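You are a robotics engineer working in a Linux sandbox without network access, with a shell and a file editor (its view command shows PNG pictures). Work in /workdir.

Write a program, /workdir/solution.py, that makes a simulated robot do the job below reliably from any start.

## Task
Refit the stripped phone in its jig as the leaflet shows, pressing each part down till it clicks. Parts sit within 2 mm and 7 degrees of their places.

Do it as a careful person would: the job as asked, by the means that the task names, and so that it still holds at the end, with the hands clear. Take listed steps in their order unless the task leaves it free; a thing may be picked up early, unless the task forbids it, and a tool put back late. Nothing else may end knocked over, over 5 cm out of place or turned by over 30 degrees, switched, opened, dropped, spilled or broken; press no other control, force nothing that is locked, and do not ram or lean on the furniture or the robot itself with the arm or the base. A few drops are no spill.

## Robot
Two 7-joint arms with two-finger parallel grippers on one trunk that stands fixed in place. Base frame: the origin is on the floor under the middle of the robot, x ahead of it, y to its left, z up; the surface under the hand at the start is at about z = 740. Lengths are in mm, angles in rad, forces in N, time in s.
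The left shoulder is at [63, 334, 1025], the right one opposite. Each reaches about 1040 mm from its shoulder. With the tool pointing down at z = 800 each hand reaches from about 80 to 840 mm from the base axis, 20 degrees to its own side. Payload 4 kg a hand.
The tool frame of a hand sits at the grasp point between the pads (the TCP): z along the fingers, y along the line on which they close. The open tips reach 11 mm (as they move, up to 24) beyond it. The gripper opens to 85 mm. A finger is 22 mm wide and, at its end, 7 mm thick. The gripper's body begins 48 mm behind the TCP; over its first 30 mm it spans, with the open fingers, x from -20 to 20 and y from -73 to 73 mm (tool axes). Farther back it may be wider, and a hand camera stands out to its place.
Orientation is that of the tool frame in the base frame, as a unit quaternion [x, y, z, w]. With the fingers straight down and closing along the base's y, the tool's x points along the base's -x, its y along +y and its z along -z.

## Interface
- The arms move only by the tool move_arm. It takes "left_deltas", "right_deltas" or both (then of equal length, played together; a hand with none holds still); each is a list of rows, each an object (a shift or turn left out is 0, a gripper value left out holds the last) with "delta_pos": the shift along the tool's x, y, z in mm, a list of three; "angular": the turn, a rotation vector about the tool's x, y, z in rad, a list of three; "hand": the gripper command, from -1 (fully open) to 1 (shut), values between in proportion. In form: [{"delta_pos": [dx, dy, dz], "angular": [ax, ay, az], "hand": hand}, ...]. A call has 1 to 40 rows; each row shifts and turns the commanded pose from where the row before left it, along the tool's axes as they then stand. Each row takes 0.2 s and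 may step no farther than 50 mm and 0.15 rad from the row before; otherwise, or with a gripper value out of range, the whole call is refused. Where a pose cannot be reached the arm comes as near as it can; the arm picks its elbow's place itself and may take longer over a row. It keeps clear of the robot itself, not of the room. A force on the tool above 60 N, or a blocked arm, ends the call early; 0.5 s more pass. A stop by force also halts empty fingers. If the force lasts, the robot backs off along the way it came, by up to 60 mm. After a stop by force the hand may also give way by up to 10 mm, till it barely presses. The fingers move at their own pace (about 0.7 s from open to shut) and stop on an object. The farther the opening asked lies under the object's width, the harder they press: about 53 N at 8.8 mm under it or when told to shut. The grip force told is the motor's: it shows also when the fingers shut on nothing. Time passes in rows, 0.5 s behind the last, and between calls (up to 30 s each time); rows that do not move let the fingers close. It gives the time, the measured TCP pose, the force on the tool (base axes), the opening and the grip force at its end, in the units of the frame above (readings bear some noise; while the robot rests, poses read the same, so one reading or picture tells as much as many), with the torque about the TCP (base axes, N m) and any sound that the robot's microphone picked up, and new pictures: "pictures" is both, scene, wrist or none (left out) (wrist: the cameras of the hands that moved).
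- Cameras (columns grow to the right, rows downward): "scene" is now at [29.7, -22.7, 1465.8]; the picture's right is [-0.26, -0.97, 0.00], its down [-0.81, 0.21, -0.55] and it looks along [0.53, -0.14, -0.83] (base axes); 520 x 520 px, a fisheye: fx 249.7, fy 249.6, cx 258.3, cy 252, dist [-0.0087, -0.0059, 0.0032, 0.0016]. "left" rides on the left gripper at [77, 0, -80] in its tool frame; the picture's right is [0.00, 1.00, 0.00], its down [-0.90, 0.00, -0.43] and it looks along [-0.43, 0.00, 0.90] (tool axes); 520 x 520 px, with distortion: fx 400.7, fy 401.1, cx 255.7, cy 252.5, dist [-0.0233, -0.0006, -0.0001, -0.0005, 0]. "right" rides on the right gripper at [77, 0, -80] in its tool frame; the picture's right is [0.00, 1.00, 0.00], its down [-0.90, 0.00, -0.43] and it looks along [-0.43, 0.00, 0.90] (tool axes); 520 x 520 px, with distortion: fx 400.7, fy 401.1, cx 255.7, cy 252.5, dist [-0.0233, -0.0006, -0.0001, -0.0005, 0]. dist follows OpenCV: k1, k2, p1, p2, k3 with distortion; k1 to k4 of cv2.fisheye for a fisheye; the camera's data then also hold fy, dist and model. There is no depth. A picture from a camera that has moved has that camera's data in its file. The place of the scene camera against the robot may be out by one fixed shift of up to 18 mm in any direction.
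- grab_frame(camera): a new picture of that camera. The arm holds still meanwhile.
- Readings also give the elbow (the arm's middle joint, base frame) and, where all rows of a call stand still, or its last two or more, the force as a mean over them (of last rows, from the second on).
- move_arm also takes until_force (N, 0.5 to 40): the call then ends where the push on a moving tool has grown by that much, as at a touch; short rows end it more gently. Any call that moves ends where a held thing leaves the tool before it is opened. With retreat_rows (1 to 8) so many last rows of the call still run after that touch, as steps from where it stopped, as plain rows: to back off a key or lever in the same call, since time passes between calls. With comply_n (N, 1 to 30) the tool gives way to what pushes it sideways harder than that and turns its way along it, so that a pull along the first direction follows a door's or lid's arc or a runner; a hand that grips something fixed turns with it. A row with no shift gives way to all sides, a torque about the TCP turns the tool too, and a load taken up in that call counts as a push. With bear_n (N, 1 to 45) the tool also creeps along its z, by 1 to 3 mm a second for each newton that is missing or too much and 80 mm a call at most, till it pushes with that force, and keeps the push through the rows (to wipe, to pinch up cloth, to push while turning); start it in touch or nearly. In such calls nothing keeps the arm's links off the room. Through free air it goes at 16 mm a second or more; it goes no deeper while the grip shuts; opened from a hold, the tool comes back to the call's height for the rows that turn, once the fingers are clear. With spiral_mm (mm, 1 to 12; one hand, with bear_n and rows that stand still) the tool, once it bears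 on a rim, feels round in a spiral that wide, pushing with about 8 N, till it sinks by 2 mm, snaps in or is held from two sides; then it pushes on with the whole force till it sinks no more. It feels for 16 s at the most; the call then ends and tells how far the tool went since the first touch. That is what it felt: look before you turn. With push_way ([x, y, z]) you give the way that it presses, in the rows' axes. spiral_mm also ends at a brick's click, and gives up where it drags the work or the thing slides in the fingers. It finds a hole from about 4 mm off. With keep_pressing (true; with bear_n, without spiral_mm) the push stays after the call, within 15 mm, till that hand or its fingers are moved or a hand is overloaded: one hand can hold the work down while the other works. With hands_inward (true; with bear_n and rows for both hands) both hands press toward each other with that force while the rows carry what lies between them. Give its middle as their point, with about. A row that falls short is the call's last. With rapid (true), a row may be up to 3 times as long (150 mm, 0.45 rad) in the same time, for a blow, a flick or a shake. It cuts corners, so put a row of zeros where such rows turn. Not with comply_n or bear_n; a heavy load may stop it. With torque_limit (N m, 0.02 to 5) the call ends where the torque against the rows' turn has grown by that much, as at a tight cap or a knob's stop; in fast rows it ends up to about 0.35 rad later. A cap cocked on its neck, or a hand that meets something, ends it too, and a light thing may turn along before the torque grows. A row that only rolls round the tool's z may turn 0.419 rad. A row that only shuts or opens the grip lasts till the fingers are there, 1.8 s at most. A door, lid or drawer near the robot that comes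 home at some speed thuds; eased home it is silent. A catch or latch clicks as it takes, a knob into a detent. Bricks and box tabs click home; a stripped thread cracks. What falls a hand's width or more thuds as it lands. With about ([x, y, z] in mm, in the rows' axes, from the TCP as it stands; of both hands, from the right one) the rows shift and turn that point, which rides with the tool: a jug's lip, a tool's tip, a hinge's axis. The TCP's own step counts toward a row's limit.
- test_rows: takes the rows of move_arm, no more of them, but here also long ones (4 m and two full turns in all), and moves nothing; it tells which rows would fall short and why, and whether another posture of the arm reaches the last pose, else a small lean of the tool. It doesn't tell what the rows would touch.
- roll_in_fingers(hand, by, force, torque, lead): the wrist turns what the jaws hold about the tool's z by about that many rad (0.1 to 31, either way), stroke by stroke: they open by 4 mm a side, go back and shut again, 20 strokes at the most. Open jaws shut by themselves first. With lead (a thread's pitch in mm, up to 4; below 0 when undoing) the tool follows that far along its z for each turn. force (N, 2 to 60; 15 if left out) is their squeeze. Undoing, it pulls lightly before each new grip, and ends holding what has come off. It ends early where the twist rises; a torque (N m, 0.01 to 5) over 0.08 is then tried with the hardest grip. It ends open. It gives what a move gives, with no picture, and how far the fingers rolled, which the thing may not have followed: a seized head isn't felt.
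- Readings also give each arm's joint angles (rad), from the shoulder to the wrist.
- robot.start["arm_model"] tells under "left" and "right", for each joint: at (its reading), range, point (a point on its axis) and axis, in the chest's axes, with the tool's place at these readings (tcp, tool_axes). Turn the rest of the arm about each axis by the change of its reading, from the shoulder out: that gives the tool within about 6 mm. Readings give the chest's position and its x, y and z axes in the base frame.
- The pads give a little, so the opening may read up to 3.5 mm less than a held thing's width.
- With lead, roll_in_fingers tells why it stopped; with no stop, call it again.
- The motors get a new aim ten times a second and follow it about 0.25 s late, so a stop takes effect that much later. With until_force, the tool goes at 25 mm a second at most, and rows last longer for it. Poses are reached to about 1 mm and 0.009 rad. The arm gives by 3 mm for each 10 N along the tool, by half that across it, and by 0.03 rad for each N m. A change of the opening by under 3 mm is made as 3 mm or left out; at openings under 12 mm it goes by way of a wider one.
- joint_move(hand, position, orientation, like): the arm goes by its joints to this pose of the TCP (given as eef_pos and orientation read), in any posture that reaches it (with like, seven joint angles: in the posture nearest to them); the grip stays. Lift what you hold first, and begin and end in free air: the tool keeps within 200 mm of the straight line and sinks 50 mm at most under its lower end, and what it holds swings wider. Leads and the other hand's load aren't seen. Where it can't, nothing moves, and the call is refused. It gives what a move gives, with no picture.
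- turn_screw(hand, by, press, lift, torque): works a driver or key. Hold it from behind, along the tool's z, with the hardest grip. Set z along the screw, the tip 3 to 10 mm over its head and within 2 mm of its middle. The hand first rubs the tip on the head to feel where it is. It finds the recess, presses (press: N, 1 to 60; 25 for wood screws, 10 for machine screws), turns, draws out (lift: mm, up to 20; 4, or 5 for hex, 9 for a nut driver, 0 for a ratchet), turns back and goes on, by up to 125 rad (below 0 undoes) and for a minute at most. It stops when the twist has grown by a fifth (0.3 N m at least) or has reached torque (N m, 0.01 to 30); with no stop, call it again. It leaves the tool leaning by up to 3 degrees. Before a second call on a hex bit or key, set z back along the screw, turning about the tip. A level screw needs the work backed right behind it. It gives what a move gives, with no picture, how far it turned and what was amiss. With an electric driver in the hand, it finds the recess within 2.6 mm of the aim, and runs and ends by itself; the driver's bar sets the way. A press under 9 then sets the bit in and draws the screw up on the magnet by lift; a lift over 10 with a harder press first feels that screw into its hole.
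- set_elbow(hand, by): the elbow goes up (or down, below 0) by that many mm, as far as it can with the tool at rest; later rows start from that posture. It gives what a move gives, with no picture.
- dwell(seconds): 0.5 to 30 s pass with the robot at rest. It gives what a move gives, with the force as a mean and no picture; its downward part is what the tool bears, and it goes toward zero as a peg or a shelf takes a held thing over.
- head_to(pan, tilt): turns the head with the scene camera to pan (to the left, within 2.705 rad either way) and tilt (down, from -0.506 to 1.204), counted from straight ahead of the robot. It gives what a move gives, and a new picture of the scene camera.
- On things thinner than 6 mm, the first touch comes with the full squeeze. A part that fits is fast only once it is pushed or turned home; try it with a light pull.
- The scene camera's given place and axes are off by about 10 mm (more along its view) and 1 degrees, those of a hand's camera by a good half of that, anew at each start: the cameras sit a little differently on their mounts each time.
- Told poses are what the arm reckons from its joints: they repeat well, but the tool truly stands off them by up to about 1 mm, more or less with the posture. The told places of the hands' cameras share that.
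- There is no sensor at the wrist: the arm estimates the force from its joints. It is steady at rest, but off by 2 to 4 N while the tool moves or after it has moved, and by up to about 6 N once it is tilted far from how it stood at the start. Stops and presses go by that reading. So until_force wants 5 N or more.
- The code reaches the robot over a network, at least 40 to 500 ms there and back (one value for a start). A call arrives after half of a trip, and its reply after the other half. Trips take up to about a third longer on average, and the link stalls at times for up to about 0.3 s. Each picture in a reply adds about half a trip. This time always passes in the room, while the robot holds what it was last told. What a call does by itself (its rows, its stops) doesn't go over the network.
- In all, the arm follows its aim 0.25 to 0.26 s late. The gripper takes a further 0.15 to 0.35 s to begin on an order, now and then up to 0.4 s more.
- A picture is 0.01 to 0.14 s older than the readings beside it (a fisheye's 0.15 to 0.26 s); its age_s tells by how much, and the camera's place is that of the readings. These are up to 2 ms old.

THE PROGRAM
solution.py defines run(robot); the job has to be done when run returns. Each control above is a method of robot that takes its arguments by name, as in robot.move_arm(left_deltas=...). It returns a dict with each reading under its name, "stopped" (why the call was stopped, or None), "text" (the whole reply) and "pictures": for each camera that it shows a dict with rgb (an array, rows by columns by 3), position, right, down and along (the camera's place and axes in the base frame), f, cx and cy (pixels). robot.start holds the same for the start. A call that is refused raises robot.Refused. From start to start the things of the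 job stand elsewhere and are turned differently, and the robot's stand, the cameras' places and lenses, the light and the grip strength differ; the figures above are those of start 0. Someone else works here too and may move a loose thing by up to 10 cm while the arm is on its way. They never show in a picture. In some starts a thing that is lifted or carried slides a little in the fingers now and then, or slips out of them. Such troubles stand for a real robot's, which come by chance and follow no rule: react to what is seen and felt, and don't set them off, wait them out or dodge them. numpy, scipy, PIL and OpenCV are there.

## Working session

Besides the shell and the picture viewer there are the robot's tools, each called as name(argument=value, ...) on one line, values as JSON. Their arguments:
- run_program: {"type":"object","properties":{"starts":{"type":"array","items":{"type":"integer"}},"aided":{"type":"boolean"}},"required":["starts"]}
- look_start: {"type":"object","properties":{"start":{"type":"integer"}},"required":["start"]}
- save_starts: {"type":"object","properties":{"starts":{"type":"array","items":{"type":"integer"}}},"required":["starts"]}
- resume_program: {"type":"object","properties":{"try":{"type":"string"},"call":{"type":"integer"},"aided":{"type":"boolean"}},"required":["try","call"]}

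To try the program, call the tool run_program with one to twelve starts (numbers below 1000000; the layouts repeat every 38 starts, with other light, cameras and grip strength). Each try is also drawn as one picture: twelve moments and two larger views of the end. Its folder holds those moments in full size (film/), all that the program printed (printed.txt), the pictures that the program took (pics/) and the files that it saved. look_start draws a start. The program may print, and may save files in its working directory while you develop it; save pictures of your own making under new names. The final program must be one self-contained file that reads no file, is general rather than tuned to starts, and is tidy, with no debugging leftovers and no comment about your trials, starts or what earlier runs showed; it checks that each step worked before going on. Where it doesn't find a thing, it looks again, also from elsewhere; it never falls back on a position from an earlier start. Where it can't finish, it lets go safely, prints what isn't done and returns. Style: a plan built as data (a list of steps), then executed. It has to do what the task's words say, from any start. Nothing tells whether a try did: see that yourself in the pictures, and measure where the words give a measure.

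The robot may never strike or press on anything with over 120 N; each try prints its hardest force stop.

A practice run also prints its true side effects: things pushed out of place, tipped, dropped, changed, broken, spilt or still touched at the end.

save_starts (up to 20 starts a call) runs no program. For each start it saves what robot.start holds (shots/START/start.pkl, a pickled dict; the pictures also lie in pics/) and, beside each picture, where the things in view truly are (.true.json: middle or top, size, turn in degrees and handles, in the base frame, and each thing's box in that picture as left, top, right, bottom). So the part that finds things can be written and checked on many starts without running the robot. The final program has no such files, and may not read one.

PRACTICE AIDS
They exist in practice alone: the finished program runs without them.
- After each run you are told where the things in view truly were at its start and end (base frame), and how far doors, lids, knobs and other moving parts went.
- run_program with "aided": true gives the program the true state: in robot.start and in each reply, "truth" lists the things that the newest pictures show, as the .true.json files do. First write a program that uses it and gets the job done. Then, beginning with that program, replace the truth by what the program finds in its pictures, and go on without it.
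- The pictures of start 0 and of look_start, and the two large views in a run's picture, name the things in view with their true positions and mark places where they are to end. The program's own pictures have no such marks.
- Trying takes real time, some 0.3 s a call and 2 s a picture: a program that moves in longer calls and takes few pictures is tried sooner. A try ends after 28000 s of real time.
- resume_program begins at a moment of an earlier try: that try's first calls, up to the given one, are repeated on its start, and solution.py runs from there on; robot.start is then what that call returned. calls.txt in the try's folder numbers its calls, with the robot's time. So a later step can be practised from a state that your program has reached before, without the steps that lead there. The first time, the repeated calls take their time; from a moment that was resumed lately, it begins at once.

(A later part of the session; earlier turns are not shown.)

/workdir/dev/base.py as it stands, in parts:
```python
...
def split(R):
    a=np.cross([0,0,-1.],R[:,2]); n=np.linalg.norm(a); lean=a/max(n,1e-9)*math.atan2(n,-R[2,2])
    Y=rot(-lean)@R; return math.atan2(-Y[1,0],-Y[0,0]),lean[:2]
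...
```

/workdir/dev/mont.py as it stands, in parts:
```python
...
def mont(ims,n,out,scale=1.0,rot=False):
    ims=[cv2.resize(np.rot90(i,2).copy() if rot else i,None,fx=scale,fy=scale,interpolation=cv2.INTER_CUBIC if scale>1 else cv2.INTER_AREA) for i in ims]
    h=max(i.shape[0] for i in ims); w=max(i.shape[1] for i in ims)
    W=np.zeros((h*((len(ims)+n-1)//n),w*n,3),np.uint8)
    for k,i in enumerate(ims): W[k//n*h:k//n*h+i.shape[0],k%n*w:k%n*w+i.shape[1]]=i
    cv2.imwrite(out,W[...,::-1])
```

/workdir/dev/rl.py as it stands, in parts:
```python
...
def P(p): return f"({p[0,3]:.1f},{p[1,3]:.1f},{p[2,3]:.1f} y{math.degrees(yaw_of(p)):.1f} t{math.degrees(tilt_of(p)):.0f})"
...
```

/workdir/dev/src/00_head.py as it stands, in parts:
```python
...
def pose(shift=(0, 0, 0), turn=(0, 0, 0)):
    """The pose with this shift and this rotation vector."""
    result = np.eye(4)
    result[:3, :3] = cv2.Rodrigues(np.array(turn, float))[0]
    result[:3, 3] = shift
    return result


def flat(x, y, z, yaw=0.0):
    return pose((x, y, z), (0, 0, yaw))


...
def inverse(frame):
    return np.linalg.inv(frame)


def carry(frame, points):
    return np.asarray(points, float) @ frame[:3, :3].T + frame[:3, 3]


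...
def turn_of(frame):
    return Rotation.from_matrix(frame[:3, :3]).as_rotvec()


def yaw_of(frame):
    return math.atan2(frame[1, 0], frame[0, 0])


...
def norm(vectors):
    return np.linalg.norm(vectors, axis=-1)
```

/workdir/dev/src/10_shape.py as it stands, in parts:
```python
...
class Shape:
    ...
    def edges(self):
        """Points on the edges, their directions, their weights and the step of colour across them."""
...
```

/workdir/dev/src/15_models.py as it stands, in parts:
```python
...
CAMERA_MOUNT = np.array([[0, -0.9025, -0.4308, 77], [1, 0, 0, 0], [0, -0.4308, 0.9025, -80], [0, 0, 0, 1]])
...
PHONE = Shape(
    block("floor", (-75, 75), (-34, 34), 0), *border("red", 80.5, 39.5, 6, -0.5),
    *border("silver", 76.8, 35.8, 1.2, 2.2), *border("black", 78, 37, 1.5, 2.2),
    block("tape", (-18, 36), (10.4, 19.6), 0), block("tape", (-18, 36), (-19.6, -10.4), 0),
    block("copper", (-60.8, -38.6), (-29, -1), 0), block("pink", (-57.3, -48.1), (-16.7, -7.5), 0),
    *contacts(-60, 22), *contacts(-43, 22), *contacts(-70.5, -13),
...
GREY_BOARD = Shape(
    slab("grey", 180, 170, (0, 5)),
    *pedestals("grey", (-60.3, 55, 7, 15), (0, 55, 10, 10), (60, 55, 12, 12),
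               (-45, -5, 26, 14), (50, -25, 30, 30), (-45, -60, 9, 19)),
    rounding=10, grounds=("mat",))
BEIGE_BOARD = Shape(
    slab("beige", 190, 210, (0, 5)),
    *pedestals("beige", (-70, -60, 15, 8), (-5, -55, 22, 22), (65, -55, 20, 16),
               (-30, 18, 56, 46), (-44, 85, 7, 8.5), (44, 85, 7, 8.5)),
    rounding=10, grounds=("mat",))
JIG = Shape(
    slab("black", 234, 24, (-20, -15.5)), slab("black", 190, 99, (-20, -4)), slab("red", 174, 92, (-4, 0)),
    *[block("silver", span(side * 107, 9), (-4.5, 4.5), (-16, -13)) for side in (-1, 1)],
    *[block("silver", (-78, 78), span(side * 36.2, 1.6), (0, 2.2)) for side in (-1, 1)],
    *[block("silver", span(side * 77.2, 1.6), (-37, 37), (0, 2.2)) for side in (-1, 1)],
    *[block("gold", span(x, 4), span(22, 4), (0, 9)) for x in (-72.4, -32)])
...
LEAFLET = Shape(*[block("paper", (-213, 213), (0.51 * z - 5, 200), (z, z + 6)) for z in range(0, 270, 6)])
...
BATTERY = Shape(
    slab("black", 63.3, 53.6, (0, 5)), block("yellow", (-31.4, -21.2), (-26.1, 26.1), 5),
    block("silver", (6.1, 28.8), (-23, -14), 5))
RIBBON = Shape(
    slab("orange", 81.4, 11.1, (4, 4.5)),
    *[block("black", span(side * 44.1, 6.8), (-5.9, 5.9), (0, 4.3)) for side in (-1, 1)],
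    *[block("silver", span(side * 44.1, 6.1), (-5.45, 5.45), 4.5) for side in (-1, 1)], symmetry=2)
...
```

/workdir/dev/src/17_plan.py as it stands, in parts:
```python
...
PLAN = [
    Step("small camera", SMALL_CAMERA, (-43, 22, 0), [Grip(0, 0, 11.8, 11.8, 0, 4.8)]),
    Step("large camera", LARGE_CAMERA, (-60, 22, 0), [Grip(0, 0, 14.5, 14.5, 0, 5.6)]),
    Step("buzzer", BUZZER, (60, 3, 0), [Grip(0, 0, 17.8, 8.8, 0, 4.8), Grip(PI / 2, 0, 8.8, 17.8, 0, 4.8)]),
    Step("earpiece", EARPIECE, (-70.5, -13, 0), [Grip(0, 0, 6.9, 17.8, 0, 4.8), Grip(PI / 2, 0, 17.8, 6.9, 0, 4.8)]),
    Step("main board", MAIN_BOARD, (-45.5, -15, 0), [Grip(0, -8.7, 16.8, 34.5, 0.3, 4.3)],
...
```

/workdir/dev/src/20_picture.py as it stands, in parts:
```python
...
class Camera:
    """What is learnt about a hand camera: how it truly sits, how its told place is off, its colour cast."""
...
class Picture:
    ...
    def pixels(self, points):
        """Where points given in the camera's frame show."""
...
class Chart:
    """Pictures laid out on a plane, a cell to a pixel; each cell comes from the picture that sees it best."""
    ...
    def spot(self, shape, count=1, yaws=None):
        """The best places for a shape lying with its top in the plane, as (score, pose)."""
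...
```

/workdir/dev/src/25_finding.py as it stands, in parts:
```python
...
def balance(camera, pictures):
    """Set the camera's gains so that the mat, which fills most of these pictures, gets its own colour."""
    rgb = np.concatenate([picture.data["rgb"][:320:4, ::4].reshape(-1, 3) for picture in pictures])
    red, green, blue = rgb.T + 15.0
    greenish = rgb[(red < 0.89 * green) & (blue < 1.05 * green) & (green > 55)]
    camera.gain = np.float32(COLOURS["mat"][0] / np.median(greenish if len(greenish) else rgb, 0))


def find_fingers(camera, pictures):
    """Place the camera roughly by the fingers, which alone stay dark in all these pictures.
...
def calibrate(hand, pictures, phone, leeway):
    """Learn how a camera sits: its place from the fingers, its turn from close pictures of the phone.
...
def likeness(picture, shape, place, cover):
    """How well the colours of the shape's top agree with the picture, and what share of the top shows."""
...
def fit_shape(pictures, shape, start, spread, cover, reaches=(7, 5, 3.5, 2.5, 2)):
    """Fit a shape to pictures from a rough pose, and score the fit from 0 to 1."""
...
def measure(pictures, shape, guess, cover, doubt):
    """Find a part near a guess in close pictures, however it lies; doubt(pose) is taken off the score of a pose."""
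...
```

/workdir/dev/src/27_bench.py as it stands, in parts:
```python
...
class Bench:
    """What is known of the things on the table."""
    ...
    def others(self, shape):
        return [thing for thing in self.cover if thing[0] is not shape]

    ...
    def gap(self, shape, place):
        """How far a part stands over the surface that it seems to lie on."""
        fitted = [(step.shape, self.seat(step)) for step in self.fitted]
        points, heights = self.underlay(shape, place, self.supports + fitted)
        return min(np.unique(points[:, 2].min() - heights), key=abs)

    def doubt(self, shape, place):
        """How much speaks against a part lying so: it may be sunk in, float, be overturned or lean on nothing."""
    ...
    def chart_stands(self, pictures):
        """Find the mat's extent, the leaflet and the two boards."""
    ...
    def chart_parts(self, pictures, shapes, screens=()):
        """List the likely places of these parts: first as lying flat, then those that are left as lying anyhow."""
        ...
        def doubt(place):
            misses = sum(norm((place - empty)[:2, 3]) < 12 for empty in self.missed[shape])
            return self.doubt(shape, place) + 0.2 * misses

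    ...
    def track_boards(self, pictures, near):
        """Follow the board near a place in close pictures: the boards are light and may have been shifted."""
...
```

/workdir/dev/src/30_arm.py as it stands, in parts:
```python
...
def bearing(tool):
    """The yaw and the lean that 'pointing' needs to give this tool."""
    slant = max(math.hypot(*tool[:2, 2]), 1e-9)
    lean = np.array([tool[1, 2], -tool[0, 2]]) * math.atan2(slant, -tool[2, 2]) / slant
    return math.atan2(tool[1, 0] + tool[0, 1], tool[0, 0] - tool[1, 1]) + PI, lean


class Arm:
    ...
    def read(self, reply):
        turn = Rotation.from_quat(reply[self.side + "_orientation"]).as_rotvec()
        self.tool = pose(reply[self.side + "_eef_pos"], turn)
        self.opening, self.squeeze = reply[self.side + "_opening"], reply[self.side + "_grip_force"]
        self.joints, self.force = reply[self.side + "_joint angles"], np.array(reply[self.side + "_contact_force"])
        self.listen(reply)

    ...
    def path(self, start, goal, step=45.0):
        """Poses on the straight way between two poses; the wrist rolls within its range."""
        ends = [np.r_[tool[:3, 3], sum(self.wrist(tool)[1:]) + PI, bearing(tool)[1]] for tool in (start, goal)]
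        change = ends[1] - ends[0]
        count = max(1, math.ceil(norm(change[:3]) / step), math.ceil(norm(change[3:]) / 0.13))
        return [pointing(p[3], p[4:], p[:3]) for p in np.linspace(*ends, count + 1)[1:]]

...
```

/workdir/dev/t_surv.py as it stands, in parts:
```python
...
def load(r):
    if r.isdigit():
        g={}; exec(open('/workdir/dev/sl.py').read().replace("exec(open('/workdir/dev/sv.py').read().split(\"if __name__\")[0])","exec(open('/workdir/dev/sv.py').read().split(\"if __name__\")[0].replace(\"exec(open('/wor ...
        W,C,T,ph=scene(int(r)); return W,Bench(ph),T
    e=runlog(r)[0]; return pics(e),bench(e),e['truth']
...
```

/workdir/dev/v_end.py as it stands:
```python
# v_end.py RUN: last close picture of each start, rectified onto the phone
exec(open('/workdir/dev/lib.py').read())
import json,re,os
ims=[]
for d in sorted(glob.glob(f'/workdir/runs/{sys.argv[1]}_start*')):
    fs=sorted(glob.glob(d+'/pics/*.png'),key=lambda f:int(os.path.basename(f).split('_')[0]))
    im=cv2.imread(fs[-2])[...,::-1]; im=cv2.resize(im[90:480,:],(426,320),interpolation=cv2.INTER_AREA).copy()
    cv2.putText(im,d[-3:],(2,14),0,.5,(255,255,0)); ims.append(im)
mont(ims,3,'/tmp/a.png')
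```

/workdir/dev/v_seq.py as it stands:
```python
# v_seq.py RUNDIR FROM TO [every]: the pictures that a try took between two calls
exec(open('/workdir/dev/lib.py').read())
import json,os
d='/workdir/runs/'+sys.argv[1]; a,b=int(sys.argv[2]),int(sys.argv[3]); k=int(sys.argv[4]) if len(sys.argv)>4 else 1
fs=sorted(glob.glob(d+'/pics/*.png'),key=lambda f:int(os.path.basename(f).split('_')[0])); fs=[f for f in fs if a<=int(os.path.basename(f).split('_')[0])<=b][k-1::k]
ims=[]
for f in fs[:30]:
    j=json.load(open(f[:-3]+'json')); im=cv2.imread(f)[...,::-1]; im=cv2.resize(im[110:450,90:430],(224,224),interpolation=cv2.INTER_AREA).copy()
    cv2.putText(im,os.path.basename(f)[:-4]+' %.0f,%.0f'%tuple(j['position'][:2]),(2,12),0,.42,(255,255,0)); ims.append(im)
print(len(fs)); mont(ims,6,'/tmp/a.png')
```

View /tmp/a.png

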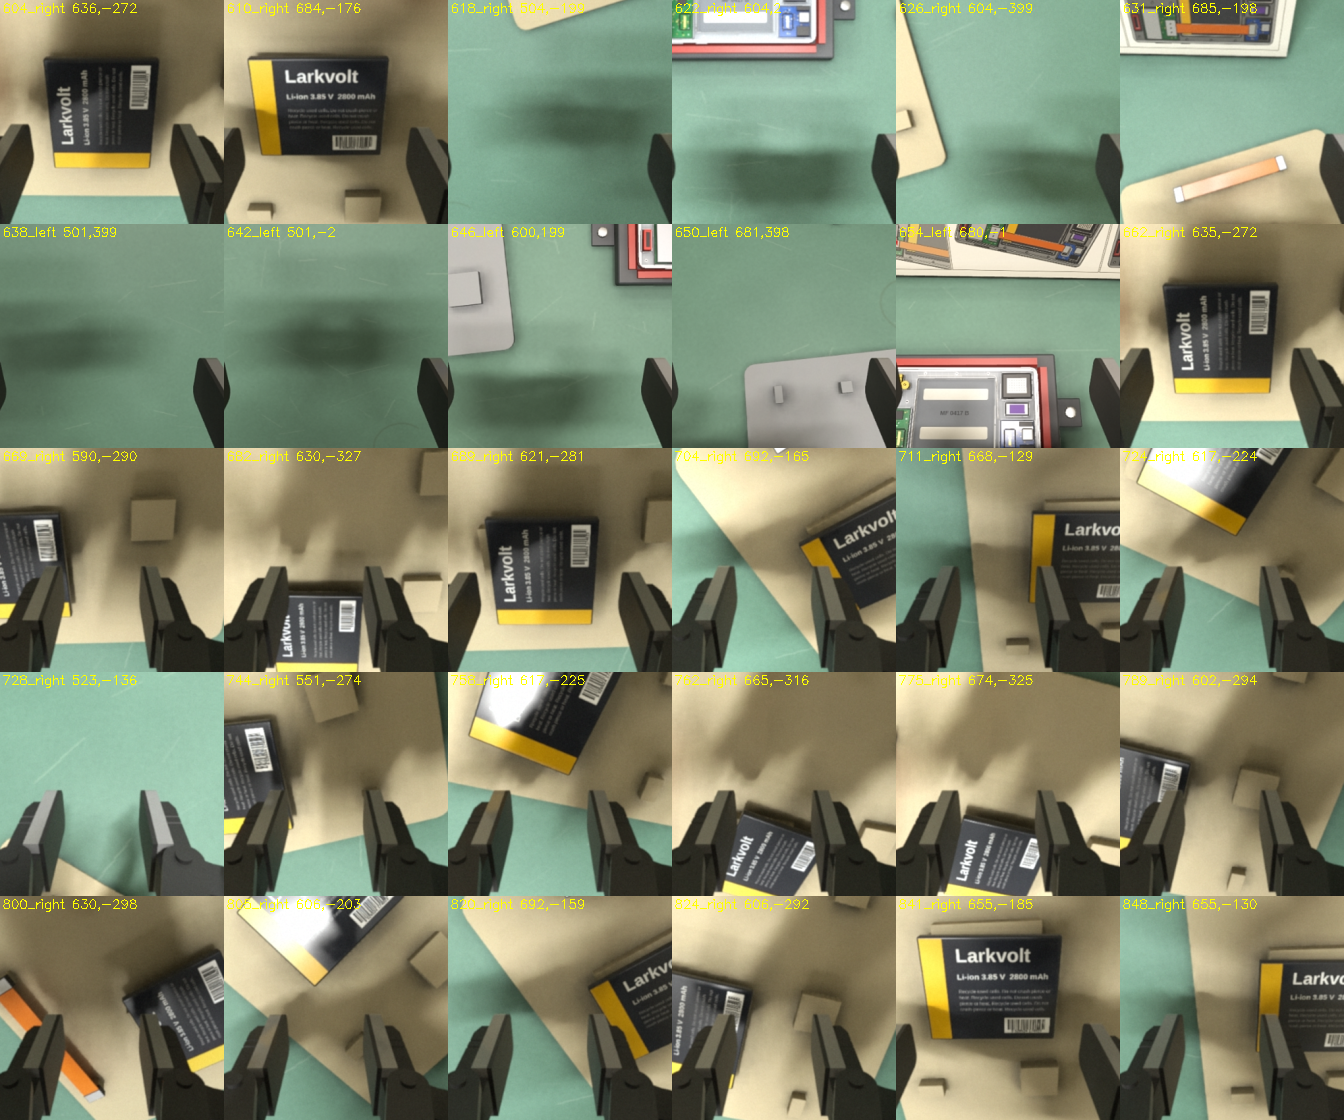

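```bash
cd /workdir; cat > dev/rp.py <<'E'
# replay helpers for clean runs (pictures only)
exec(open('/workdir/dev/rl.py').read())
import json
class Try:
    def __init__(s,name):
        s.d='/workdir/runs/'+name; s.cams={k:Camera() for k in ('left','right')}
        for c in s.cams.values(): c.drifts=[np.zeros(3)]
        s.fs={int(os.path.basename(f).split('_')[0]):f for f in glob.glob(s.d+'/pics/*.png') if 'scene' not in f}; s.fs.pop(0,None); s.ns=sorted(s.fs)
    def side(s,n): return s.fs[n].split('_')[-1][:-4]
    def pic(s,n,opening=85):
        f=s.fs[n]; j=json.load(open(f[:-3]+'json')); j['rgb']=cv2.imread(f)[...,::-1].copy(); j['position']=np.array(j['position']); return Picture(j,s.cams[s.side(n)],opening)
    def pics(s,a,b,opening=85): return [s.pic(n,opening) for n in s.ns if a<=n<=b]
    def begin(s):
        c=s.d+'/cal.pkl'; P_=[s.pic(n) for n in s.ns[:24]]
        if os.path.exists(c):
            ph,v=pickle.load(open(c,'rb'))
            for k in v: s.cams[k].offset,s.cams[k].gain=v[k]
        else:
            hands={}
            for k,p in (('right',P_[:9]),('left',P_[9:18])): balance(s.cams[k],p); hands[k]=find_fingers(s.cams[k],p)
            ph=Chart(P_[:18],flat(630,0,760),(500,700),3.0).spot(PHONE)[0][1]
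            for lw in (2,.01):
                pl,sh=zip(*(calibrate(hands[k],p,ph,lw) for k,p in (('left',P_[18:21]),('right',P_[21:24])))); ph=flat(*sum(pl)[:3,3]/2,yaw_of(sum(pl)))
            pickle.dump((ph,{k:(v.offset,v.gain) for k,v in s.cams.items()}),open(c,'wb'))
        b=Bench(ph); b.chart_stands(P_[:18]); return b,P_[:18]
    def list(s,a,b):
        for n in s.ns:
            if a<=n<=b: print(n,s.side(n)[0],np.round(json.load(open(s.fs[n][:-3]+'json'))['position']).astype(int),end='; ')
        print()
NAMES={GREY_BOARD:'grey',BEIGE_BOARD:'beige',LEAFLET:'leaflet',**{s.shape:s.name for s in PLAN}}
def dump(d): print(' | '.join(NAMES[k]+P(v) for k,v in d.items()))
E
cat > /tmp/r.py <<'E'
exec(open('/workdir/dev/rp.py').read())
T=Try('039_start308'); b,P0=T.begin(); print(P(b.phone)); dump(b.stands); T.list(380,700)
E
python3 /tmp/r.py
```

```text
(678.5,45.1,759.9 y-90.0 t0)
leaflet(815.0,-54.0,739.9 y-91.4 t0) | grey(643.0,331.8,739.9 y-84.2 t0) | beige(607.6,-228.6,739.9 y-73.4 t0)
383 r [730 -15 875]; 385 r [780 -15 875]; 399 r [ 612 -152  875]; 401 r [ 640 -193  875]; 404 r [ 645 -121  883]; 406 r [668 -78 884]; 421 r [ 572 -100  874]; 423 r [607 -64 875]; 425 r [ 531 -112  883]; 427 r [496 -76 884]; 445 r [557 -97 891]; 447 r [522 -62 891]; 470 r [483  29 875]; 472 r [447  62 875]; 492 r [505  30 875]; 494 r [485  76 875]; 498 r [526 -20 875]; 500 r [560 -59 875]; 507 r [470 -59 988]; 509 r [569 -59 990]; 514 l [466  59 989]; 516 l [566  59 990]; 522 l [529 -24 877]; 524 l [564 -61 877]; 536 l [659  54 879]; 540 l [659  54 869]; 549 l [659   7 878]; 551 l [658  57 878]; 569 r [ 604 -168  870]; 571 r [ 591 -120  871]; 577 r [ 469 -339  989]; 579 r [ 469 -138  989]; 581 r [ 569 -139  990]; 583 r [ 569 -339  990]; 585 r [ 650 -339  992]; 587 r [ 650 -139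  992]; 592 l [466 -61 990]; 594 l [566 -61 990]; 597 l [646 -60 990]; 602 r [ 621 -224  871]; 604 r [ 636 -272  871]; 608 r [ 637 -190  869]; 610 r [ 684 -176  868]; 616 r [ 504 -399  988]; 618 r [ 504 -199  988]; 620 r [504   2 988]; 622 r [604   2 989]; 624 r [ 604 -200  990]; 626 r [ 604 -399  990]; 629 r [ 685 -399  991]; 631 r [ 685 -198  991]; 633 r [684   1 991]; 638 l [501 399 990]; 640 l [501 198 990]; 642 l [501  -2 990]; 644 l [600  -1 990]; 646 l [600 199 991]; 648 l [602 400 990]; 650 l [681 398 990]; 652 l [681 199 990]; 654 l [680  -1 990]; 660 r [ 621 -224  871]; 662 r [ 635 -272  871]; 667 r [ 576 -242  875]; 669 r [ 590 -290  876]; 680 r [ 617 -278  875]; 682 r [ 630 -327  875]; 687 r [ 608 -233  870]; 689 r [ 621 -281  870]; 
```

```bash
cd /workdir; cat > /tmp/r.py <<'E'
exec(open('/workdir/dev/rp.py').read())
T=Try('039_start308'); b,P0=T.begin(); b.chart_parts(P0,[BATTERY,RIBBON],[(JIG,b.phone)]); dump(b.loose); g=b.loose[BATTERY]
for a,c,o in ((569,571,62.6),(602,604,62.6),(608,610,72.3),(660,662,62.6)):
    Ps=T.pics(a,c,o); b.track_boards(Ps,g); dump(b.stands)
    f=measure(Ps,BATTERY,g,b.others(BATTERY),lambda p:b.doubt(BATTERY,p)); print(a,round(f.score,2),P(f.place),'doubt',b.doubt(BATTERY,f.place),'gap',b.gap(BATTERY,f.place))
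    f=fit_shape(Ps,BATTERY,g,[2, 2, 4, 1e-4, 1e-4, 0.1],b.others(BATTERY)); print('   direct',round(f.score,2),P(f.place),b.doubt(BATTERY,f.place),[likeness(p,BATTERY,f.place,[]) for p in Ps])
E
python3 /tmp/r.py; python3 dev/v_seq.py 039_start308 383 612 1
```

```text
ribbon(688.7,-204.3,751.9 y106.5 t0) | battery(616.9,-195.0,751.5 y-73.6 t0)
leaflet(815.0,-54.0,739.9 y-91.4 t0) | grey(643.0,331.8,739.9 y-84.2 t0) | beige(600.5,-223.3,739.9 y-73.6 t0)
569 0.25 (610.4,-190.6,753.2 y-73.4 t0) doubt 0.0 gap 1.3434398705074955
   direct 0.05 (617.5,-195.7,750.5 y-73.5 t0) 0.0 [(np.float64(0.5061985097196215), np.float64(1.0)), (np.float64(0.4548553993053859), np.float64(1.0))]
leaflet(815.0,-54.0,739.9 y-91.4 t0) | grey(643.0,331.8,739.9 y-84.2 t0) | beige(610.3,-232.3,739.9 y-73.4 t0)
602 0.72 (614.2,-198.2,748.7 y-73.3 t0) doubt 0.0 gap -3.2404509018740555
   direct 0.06 (617.0,-194.2,749.7 y-73.1 t0) 0.0 [(np.float64(0.6876361122361692), np.float64(1.0)), (np.float64(0.7481692056893464), np.float64(1.0))]
leaflet(815.0,-54.0,739.9 y-91.4 t0) | grey(643.0,331.8,739.9 y-84.2 t0) | beige(611.0,-228.5,739.9 y-73.4 t0)
608 0.33 (620.8,-194.4,754.1 y-74.2 t0) doubt 0.0 gap 2.157326727360328
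   direct 0.63 (616.3,-193.7,748.6 y-73.4 t0) 1.0 [(np.float64(0.7067831784700314), np.float64(1.0)), (np.float64(0.8694070647032803), np.float64(1.0))]
leaflet(815.0,-54.0,739.9 y-91.4 t0) | grey(643.0,331.8,739.9 y-84.2 t0) | beige(610.3,-232.8,739.9 y-73.4 t0)
660 0.36 (615.5,-200.5,755.1 y-73.4 t171) doubt 0.15 gap 0.8723738800534875
   direct 0.06 (616.8,-194.4,749.3 y-73.0 t0) 0.0 [(np.float64(0.703997538678479), np.float64(1.0)), (np.float64(0.7167906012796567), np.float64(1.0))]
43
```

View /tmp/a.png

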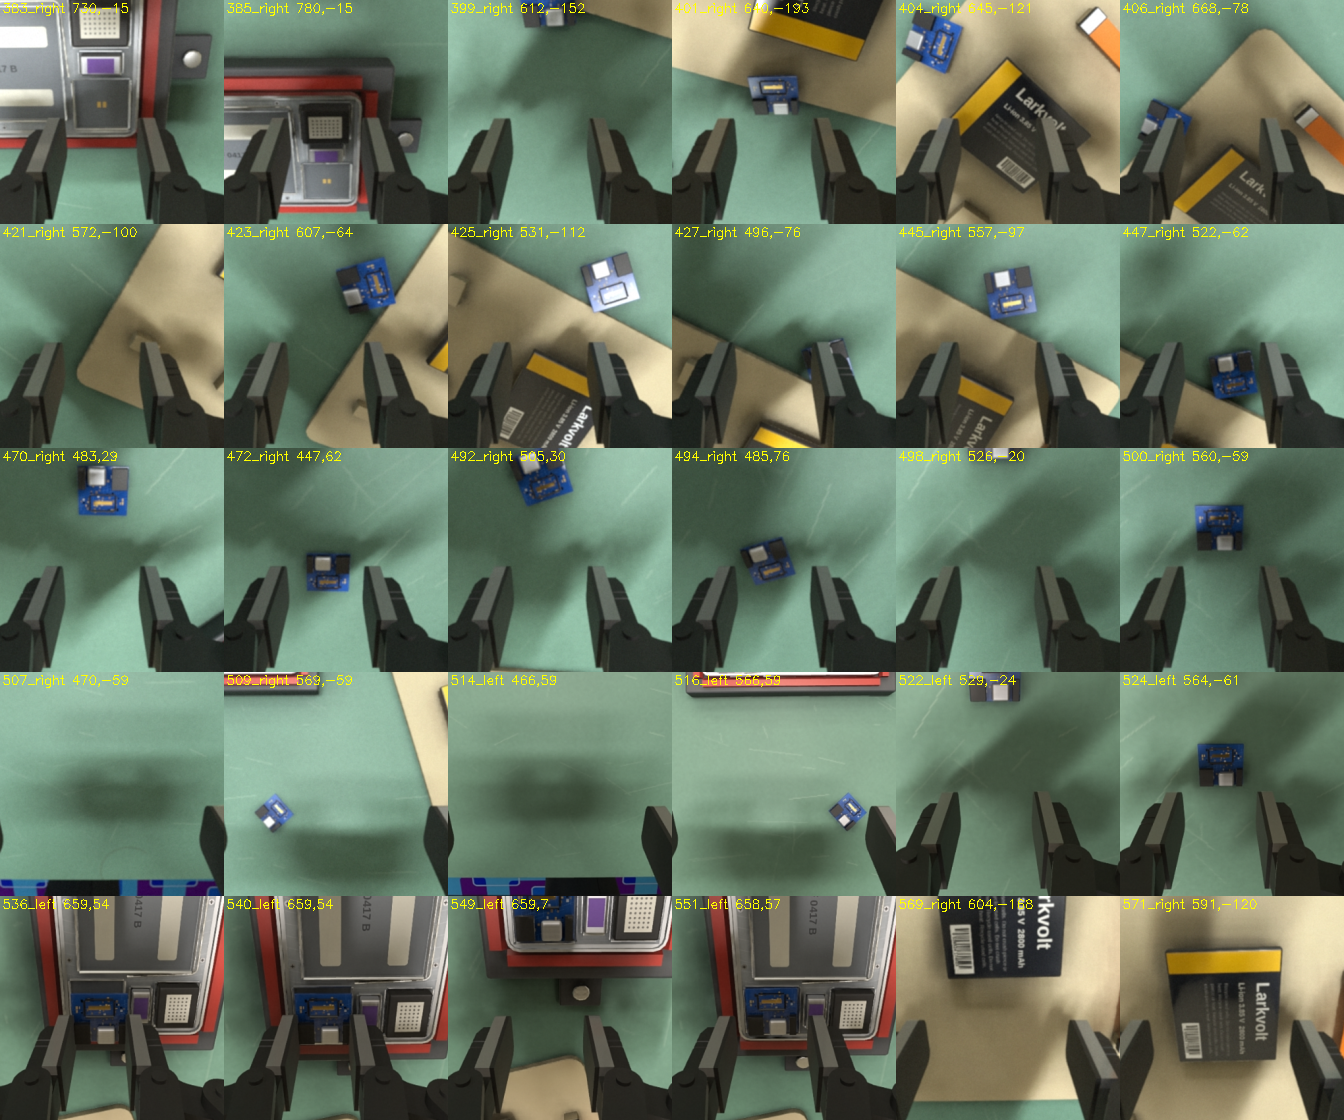

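```bash
cd /workdir; cat > /tmp/r.py <<'E'
exec(open('/workdir/dev/rp.py').read())
T=Try('039_start308'); P_=[T.pic(n) for n in T.ns[:24]]
hands={}; ims=[]
for k,p in (('right',P_[:9]),('left',P_[9:18])): balance(T.cams[k],p); hands[k]=find_fingers(T.cams[k],p); print(k,T.cams[k].offset[:3,3],T.cams[k].gain)
ph=Chart(P_[:18],flat(630,0,760),(500,700),3.0).spot(PHONE)[0][1]
_a=adjust
def adjust(*a,**k):
    r=_a(*a,**k); print('   shares',r[1]); return r
for lw in (2,.01):
    pl,sh=zip(*(calibrate(hands[k],p,ph,lw) for k,p in (('left',P_[18:21]),('right',P_[21:24])))); ph=flat(*sum(pl)[:3,3]/2,yaw_of(sum(pl))); print([P(p) for p in pl],[(k,c.offset[:3,3],np.degrees(turn_of(c.offset))) for k,c in T.cams.items()])
for k in ('right','left'):
    h,o=hands[k]; im=np.clip(h.image*1.5,0,255).astype(np.uint8); px=h.pixels(carry(h.camera.fingers,o.edges[0])); im=cv2.resize(im[300:480],None,fx=2.4,fy=2.4,interpolation=cv2.INTER_CUBIC)
    for u,v in px: cv2.circle(im,(int((u+.5)*2.4),int((v-300+.5)*2.4)),1,(255,0,0),-1)
    ims.append(im)
mont(ims,1,'/tmp/a.png')
E
python3 /tmp/r.py
```

```text
right [4. 6. 4.] [0.75 0.78 0.77]
left [ 4.  4. -0.] [0.78 0.84 0.85]
   shares [0.82 0.83 0.93 0.91]
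   shares [0.8  0.86 0.9  0.83]
['(676.8,44.1,759.8 y-90.0 t0)', '(680.3,46.0,759.8 y-90.1 t0)'] [('left', array([ 3.91,  4.56, -0.36]), array([-0.22,  0.33,  0.38])), ('right', array([3.76, 5.93, 4.5 ]), array([-0.16, -0.1 ,  0.09]))]
   shares [0.81 0.84 0.92 0.91]
   shares [0.8  0.86 0.9  0.82]
['(676.8,44.1,759.9 y-90.0 t0)', '(680.3,46.0,759.9 y-90.1 t0)'] [('left', array([ 3.91,  4.59, -0.45]), array([-0.22,  0.34,  0.38])), ('right', array([3.73, 5.95, 4.45]), array([-0.15, -0.08,  0.08]))]
```

View /tmp/a.png

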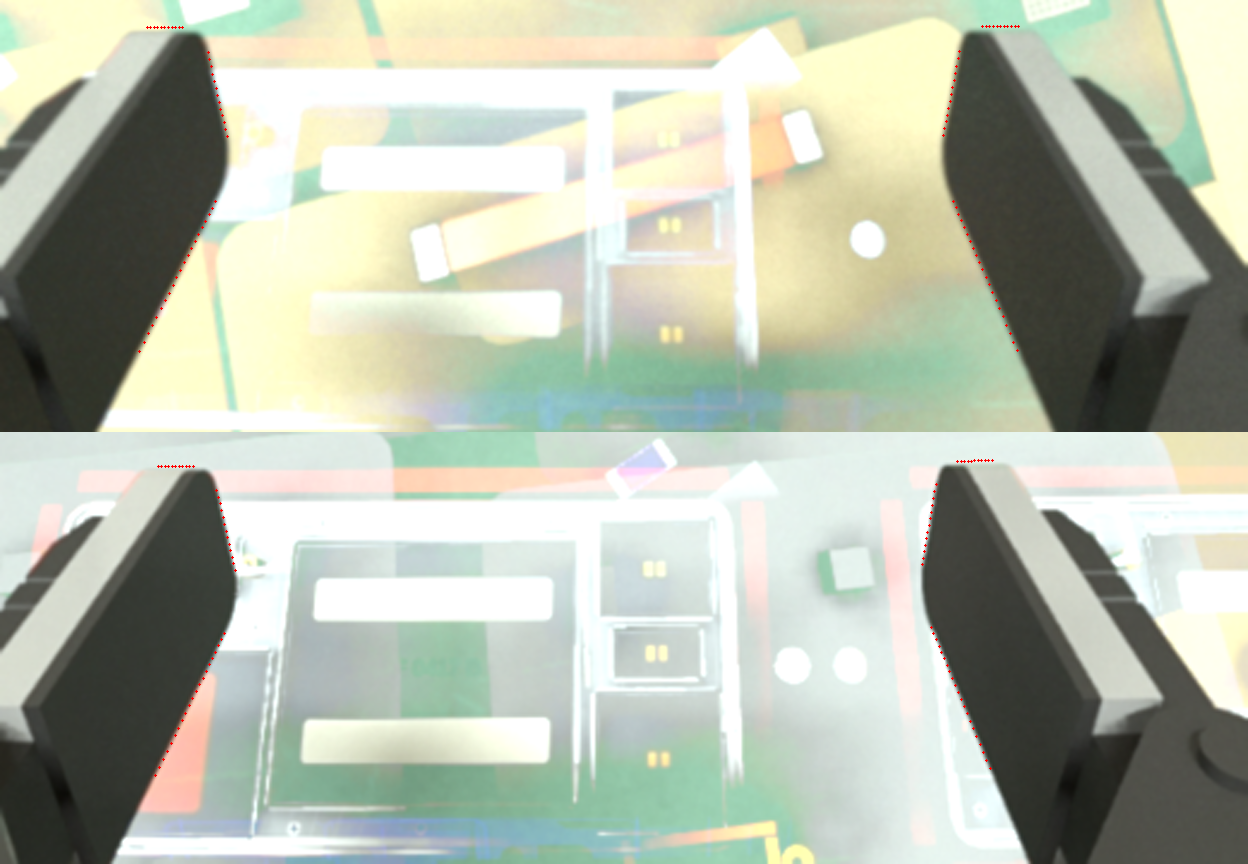

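save_starts(starts=[308,307])

```text
shots/308: start.pkl, pics/000_scene.true.json, pics/000_right.true.json, pics/000_left.true.json
shots/307: start.pkl, pics/000_scene.true.json, pics/000_right.true.json, pics/000_left.true.json
```

```bash
cd /workdir; cat > /tmp/r.py <<'E'
exec(open('/workdir/dev/rl.py').read())
for s in [0,1,2,3,4,5,6,7,8,9,10,11,307,308]:
    f=f'/workdir/shots/{s}/start.pkl'
    if not os.path.exists(f): continue
    r=pickle.load(open(f,'rb')); o=[]
    for k in ('right','left'):
        t=pose(r[k+'_eef_pos'],Rotation.from_quat(r[k+'_orientation']).as_rotvec()); p=Picture(r['pictures'][k],Camera(),85); d=inverse(t@CAMERA_MOUNT)@p.told
        o.append(f"{k} {d[:3,3]} {np.degrees(turn_of(d))} f {p.data['f']} {p.data['cx']} {p.data['cy']}")
    print(s,*o)
E
python3 /tmp/r.py
```

```text
0 right [-0.6  -1.35 -0.42] [-0.   -0.06  0.05] f 400.7 255.7 252.5 left [1.5  0.67 0.37] [-0.01 -0.09  0.08] f 400.7 255.7 252.5
1 right [-1.24 -0.8   0.06] [ 0.02 -0.03 -0.03] f 400.7 255.7 252.5 left [ 1.7   0.13 -0.27] [ 0.04 -0.   -0.03] f 400.7 255.7 252.5
2 right [-0.8  -0.9  -0.21] [ 0.08 -0.04  0.02] f 400.7 255.7 252.5 left [1.8  0.45 0.22] [0.06 0.01 0.02] f 400.7 255.7 252.5
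3 right [-0.5  -0.37  0.21] [0.02 0.06 0.01] f 400.7 255.7 252.5 left [1.19 0.06 0.2 ] [-0.07  0.09  0.  ] f 400.7 255.7 252.5
4 right [-0.99  0.85  0.29] [-0.03 -0.08 -0.04] f 400.7 255.7 252.5 left [ 0.06 -1.08 -0.52] [ 0.02 -0.03 -0.05] f 400.7 255.7 252.5
5 right [ 1.56 -0.72 -0.12] [ 0.03 -0.09  0.01] f 400.7 255.7 252.5 left [-0.8   1.62  0.55] [ 0.01 -0.04 -0.06] f 400.7 255.7 252.5
6 right [-0.59  1.19  0.56] [ 0.08 -0.04  0.  ] f 400.7 255.7 252.5 left [ 0.15 -1.01 -0.54] [ 0.08 -0.02 -0.04] f 400.7 255.7 252.5
7 right [-1.24  0.55  0.48] [-0.06  0.02 -0.11] f 400.7 255.7 252.5 left [ 0.7  -0.73 -0.41] [-0.05  0.05 -0.09] f 400.7 255.7 252.5
8 right [1.35 0.53 0.42] [-0.01  0.01  0.03] f 400.7 255.7 252.5 left [-1.5   0.76  0.41] [ 0.04 -0.01  0.02] f 400.7 255.7 252.5
9 right [ 0.9  -1.07 -0.07] [-0.01 -0.06  0.09] f 400.7 255.7 252.5 left [-0.34  1.41  1.  ] [-0.01 -0.08 -0.01] f 400.7 255.7 252.5
10 right [-1.3  -0.77 -0.1 ] [-0.   -0.08 -0.01] f 400.7 255.7 252.5 left [ 1.41 -0.19 -0.15] [ 0.03 -0.13  0.01] f 400.7 255.7 252.5
11 right [0.96 1.04 0.61] [ 0.11 -0.16  0.04] f 400.7 255.7 252.5 left [-1.6  -0.05 -0.13] [ 0.14 -0.06  0.04] f 400.7 255.7 252.5
307 right [-1.05 -0.41 -0.08] [ 0.03 -0.04  0.04] f 400.7 255.7 252.5 left [1.65 0.11 7.54] [ 0.11 -0.03 -0.02] f 400.7 255.7 252.5
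308 right [ 1.   -4.38  0.12] [-0.08 -0.07  0.04] f 400.7 255.7 252.5 left [-1.05  0.81  0.16] [-0.12 -0.03  0.11] f 400.7 255.7 252.5
```

save_starts(starts=[400,401,402,403,404,405,406,407,408,409,410,411,412,413,414,415,416,417,418,419])

```text
shots/400: start.pkl, pics/000_scene.true.json, pics/000_right.true.json, pics/000_left.true.json
shots/401: start.pkl, pics/000_scene.true.json, pics/000_right.true.json, pics/000_left.true.json
shots/402: start.pkl, pics/000_scene.true.json, pics/000_right.true.json, pics/000_left.true.json
shots/403: start.pkl, pics/000_scene.true.json, pics/000_right.true.json, pics/000_left.true.json
shots/404: start.pkl, pics/000_scene.true.json, pics/000_right.true.json, pics/000_left.true.json
shots/405: start.pkl, pics/000_scene.true.json, pics/000_right.true.json, pics/000_left.true.json
shots/406: start.pkl, pics/000_scene.true.json, pics/000_right.true.json, pics/000_left.true.json
shots/407: start.pkl, pics/000_scene.true.json, pics/000_right.true.json, pics/000_left.true.json
shots/408: start.pkl, pics/000_scene.true.json, pics/000_right.true.json, pics/000_left.true.json
shots/409: start.pkl, pics/000_scene.true.json, pics/000_right.true.json, pics/000_left.true.json
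shots/410: start.pkl, pics/000_scene.true.json, pics/000_right.true.json, pics/000_left.true.json
shots/411: start.pkl, pics/000_scene.true.json, pics/000_right.true.json, pics/000_left.true.json
shots/412: start.pkl, pics/000_scene.true.json, pics/000_right.true.json, pics/000_left.true.json
shots/413: start.pkl, pics/000_scene.true.json, pics/000_right.true.json, pics/000_left.true.json
shots/414: start.pkl, pics/000_scene.true.json, pics/000_right.true.json, pics/000_left.true.json
shots/415: start.pkl, pics/000_scene.true.json, pics/000_right.true.json, pics/000_left.true.json
shots/416: start.pkl, pics/000_scene.true.json, pics/000_right.true.json, pics/000_left.true.json
shots/417: start.pkl, pics/000_scene.true.json, pics/000_right.true.json, pics/000_left.true.json
shots/418: start.pkl, pics/000_scene.true.json, pics/000_right.true.json, pics/000_left.true.json
shots/419: start.pkl, pics/000_scene.true.json, pics/000_right.true.json, pics/000_left.true.json
```

save_starts(starts=[420,421,422,423,424,425,426,427,428,429,430,431,432,433,434,435,436,437,438,439])

```text
shots/420: start.pkl, pics/000_scene.true.json, pics/000_right.true.json, pics/000_left.true.json
shots/421: start.pkl, pics/000_scene.true.json, pics/000_right.true.json, pics/000_left.true.json
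shots/422: start.pkl, pics/000_scene.true.json, pics/000_right.true.json, pics/000_left.true.json
shots/423: start.pkl, pics/000_scene.true.json, pics/000_right.true.json, pics/000_left.true.json
shots/424: start.pkl, pics/000_scene.true.json, pics/000_right.true.json, pics/000_left.true.json
shots/425: start.pkl, pics/000_scene.true.json, pics/000_right.true.json, pics/000_left.true.json
shots/426: start.pkl, pics/000_scene.true.json, pics/000_right.true.json, pics/000_left.true.json
shots/427: start.pkl, pics/000_scene.true.json, pics/000_right.true.json, pics/000_left.true.json
shots/428: start.pkl, pics/000_scene.true.json, pics/000_right.true.json, pics/000_left.true.json
shots/429: start.pkl, pics/000_scene.true.json, pics/000_right.true.json, pics/000_left.true.json
shots/430: start.pkl, pics/000_scene.true.json, pics/000_right.true.json, pics/000_left.true.json
shots/431: start.pkl, pics/000_scene.true.json, pics/000_right.true.json, pics/000_left.true.json
shots/432: start.pkl, pics/000_scene.true.json, pics/000_right.true.json, pics/000_left.true.json
shots/433: start.pkl, pics/000_scene.true.json, pics/000_right.true.json, pics/000_left.true.json
shots/434: start.pkl, pics/000_scene.true.json, pics/000_right.true.json, pics/000_left.true.json
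shots/435: start.pkl, pics/000_scene.true.json, pics/000_right.true.json, pics/000_left.true.json
shots/436: start.pkl, pics/000_scene.true.json, pics/000_right.true.json, pics/000_left.true.json
shots/437: start.pkl, pics/000_scene.true.json, pics/000_right.true.json, pics/000_left.true.json
shots/438: start.pkl, pics/000_scene.true.json, pics/000_right.true.json, pics/000_left.true.json
shots/439: start.pkl, pics/000_scene.true.json, pics/000_right.true.json, pics/000_left.true.json
```

```bash
cd /workdir; cat > /tmp/r.py <<'E'
exec(open('/workdir/dev/rl.py').read())
n=0
for s in sorted(int(d) for d in os.listdir('/workdir/shots') if d.isdigit()):
    r=pickle.load(open(f'/workdir/shots/{s}/start.pkl','rb'))
    for k in ('right','left'):
        t=pose(r[k+'_eef_pos'],Rotation.from_quat(r[k+'_orientation']).as_rotvec()); p=Picture(r['pictures'][k],Camera(),85); d=inverse(t@CAMERA_MOUNT)@p.told; n+=1
        if norm(d[:3,3])>2.3 or norm(turn_of(d))>.005 or abs(p.data['f']-400.7)>.1 or p.data['rgb'].shape[:2]!=(520,520): print(s,f"{k} {d[:3,3]} {np.degrees(turn_of(d))} f {p.data['f']} {p.data['cx']} {p.data['cy']}",np.degrees(bearing(t)[0]).round(),bearing(t)[1],r['chest position'])
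print(n)
import re
for d in sorted(glob.glob('/workdir/runs/03[4-9]_*')):
    o=[]
    for k,sg in (('right',1),('left',-1)):
        fs=sorted(glob.glob(d+f'/pics/*_{k}.json'),key=lambda f:int(os.path.basename(f).split('_')[0]))
        fs=[f for f in fs if not os.path.basename(f).startswith('000')][:9]
        if len(fs)<9: continue
        import json
        m=np.mean([json.load(open(f))['position'] for f in fs],0)-(1780/3,-200*sg,990)
        if norm(m)>2.6: o.append(f'{k} {m}')
    if o: print(d[-12:],*o)
E
python3 /tmp/r.py
```

```text
307 left [1.65 0.11 7.54] [ 0.11 -0.03 -0.02] f 400.7 255.7 252.5 360.0 [ 0. -0.] [0.2, -0.1, 1024.7]
308 right [ 1.   -4.38  0.12] [-0.08 -0.07  0.04] f 400.7 255.7 252.5 360.0 [ 0. -0.] [0.1, -0.1, 1025.0]
164
034_start165 right [ 1.02  0.99 -2.64]
037_start260 right [ 1.79 -1.1  -4.54] left [-0.83  0.58 -3.27]
039_start307 left [-0.18  1.68 -7.89]
039_start308 right [ 4.54  1.03 -0.26]
```

```bash
cd /workdir; sed -n 1,40p dev/base.py | cut -c1-200; grep -n "drifts" -r dev/*.py dev/src | cut -c1-110; cat dev/sv.py | cut -c1-220
```

```text
import math, pickle
import numpy as np, cv2
from scipy.spatial.transform import Rotation as Rot
def rot(v): return Rot.from_rotvec(np.array(v,float)).as_matrix()
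def pointing(yaw, lean=(0,0)): return rot([lean[0],lean[1],0]) @ rot([0,0,yaw]) @ np.diag([-1.,1.,-1.])
def split(R):
    a=np.cross([0,0,-1.],R[:,2]); n=np.linalg.norm(a); lean=a/max(n,1e-9)*math.atan2(n,-R[2,2])
    Y=rot(-lean)@R; return math.atan2(-Y[1,0],-Y[0,0]),lean[:2]
class Arm:
    def __init__(s, robot, side, log):
        s.robot, s.side, s.log = robot, side, log
        s.sg=-1 if side=='left' else 1; s.r = robot.start; s.aim=(s.pos,s.R); s.sh=np.array([60,330 if side=='left' else -330,1025.])
    @property
    def pos(s): return np.array(s.r[s.side+'_eef_pos'], float)
    @property
    def R(s): return Rot.from_quat(s.r[s.side+'_orientation']).as_matrix()
    def j7(s,p,R):
        w=p-310*R[:,2]-s.sh; return (split(R)[0]-math.atan2(w[1],w[0]))%(2*math.pi)-math.pi
    def reach(s,p,R): return np.linalg.norm(p-310*R[:,2]-s.sh)
    def rows(s, pos, R, step=45., turn=0.14):
        p0,R0=s.aim; y0,l0=split(R0); y1,l1=split(R); pos=np.array(pos,float)
        want=s.j7(pos,R)-s.sg*s.r[s.side+'_joint angles'][6]
        dy=y1-y0; dy+=2*math.pi*round((want-dy)/(2*math.pi))
        if abs((y1-y0+math.pi)%(2*math.pi)-math.pi)<0.05 and np.linalg.norm(pos-p0)<150: dy=(y1-y0+math.pi)%(2*math.pi)-math.pi
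        n=max(1,math.ceil(np.linalg.norm(pos-p0)/step),math.ceil(math.hypot(dy,np.linalg.norm(l1-l0))/turn))
        out=[];pp,Rp=p0,R0
        for i in range(1,n+1):
            t=i/n; p=p0+(pos-p0)*t; Ri=pointing(y0+dy*t,l0+(l1-l0)*t)
            out.append(dict(delta_pos=(Rp.T@(p-pp)).tolist(),angular=Rot.from_matrix(Rp.T@Ri).as_rotvec().tolist())); pp,Rp=p,Ri
        s.aim=(pos,R); return out
    def play(s, rows, **kw):
        while rows:
            s.r = s.robot.move_arm(**{s.side+'_deltas': rows[:40]}, **kw); rows=rows[40:]
            if s.r['stopped'] or 'out of reach' in s.r['text']:
                s.aim=(s.pos,s.R); 
                if 'until_force' not in kw: print('STOP',s.r['stopped'],[l for l in s.r['text'].split('\n') if 'reach' in l])
                break
        return s.r
    def go(s, pos, R=None, step=45., turn=0.14, hand=None, **kw):
        rows=s.rows(pos, s.aim[1] if R is None else R, step, turn)
dev/dbg.py:31:def rec(kind,b,pics,**k): G['log'].append(dict(kind=kind,n=G['n'],state=state(b),truth=dict(G['T
dev/dbg.py:81:wrap_method(Fitter,'begin',lambda r,f:pickle.dump((state(f.bench),[(a.camera.offset,a.camera.gai
dev/rl.py:9:        c=Camera(); c.offset,c.gain,c.drifts=o,g,dr; out.append(Picture(d,c,op))
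dev/rp.py:7:        for c in s.cams.values(): c.drifts=[np.zeros(3)]
dev/solution_039.py:453:        self.offset, self.drifts, self.gain = np.eye(4), [], np.ones(3, np.float32)
dev/solution_039.py:475:        return pose(-np.mean(self.camera.drifts[:12], 0)) @ self.told @ self.camera.of
dev/solution_039.py:1182:        self.camera.drifts.append(data["position"] - carry(self.tool, CAMERA_MOUNT[:3
dev/sv.py:6:        cams[d['side']].drifts.append(d['position']-carry(d['tool'],CAMERA_MOUNT[:3,3]))
dev/src/30_arm.py:140:        self.camera.drifts.append(data["position"] - carry(self.tool, CAMERA_MOUNT[:3, 3
dev/src/20_picture.py:16:        self.offset, self.drifts, self.gain = np.eye(4), [], np.ones(3, np.float32)
dev/src/20_picture.py:38:        return pose(-np.mean(self.camera.drifts[:12], 0)) @ self.told @ self.camera.o
exec(open('/workdir/dev/lib.py').read())
def survey_log(s):
    L=pickle.load(open(sorted(glob.glob(f'/workdir/runs/*_start{s}/survey.pkl')+glob.glob(f'/workdir/runs/01[7-9]_start{s}/log.pkl')+glob.glob(f'/workdir/runs/020_start{s}/log.pkl'))[-1],'rb'))
    cams={k:Camera() for k in ('left','right')}; T={}
    for d in L:
        cams[d['side']].drifts.append(d['position']-carry(d['tool'],CAMERA_MOUNT[:3,3]))
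        for t in d['truth'] or []: T[t['name']]=t
    return L,cams,T
if __name__=='__main__':
    L,cams,T=survey_log(int(sys.argv[1]))
    mont([d['rgb'] for d in L],6,'pics/a.png',.62)
```

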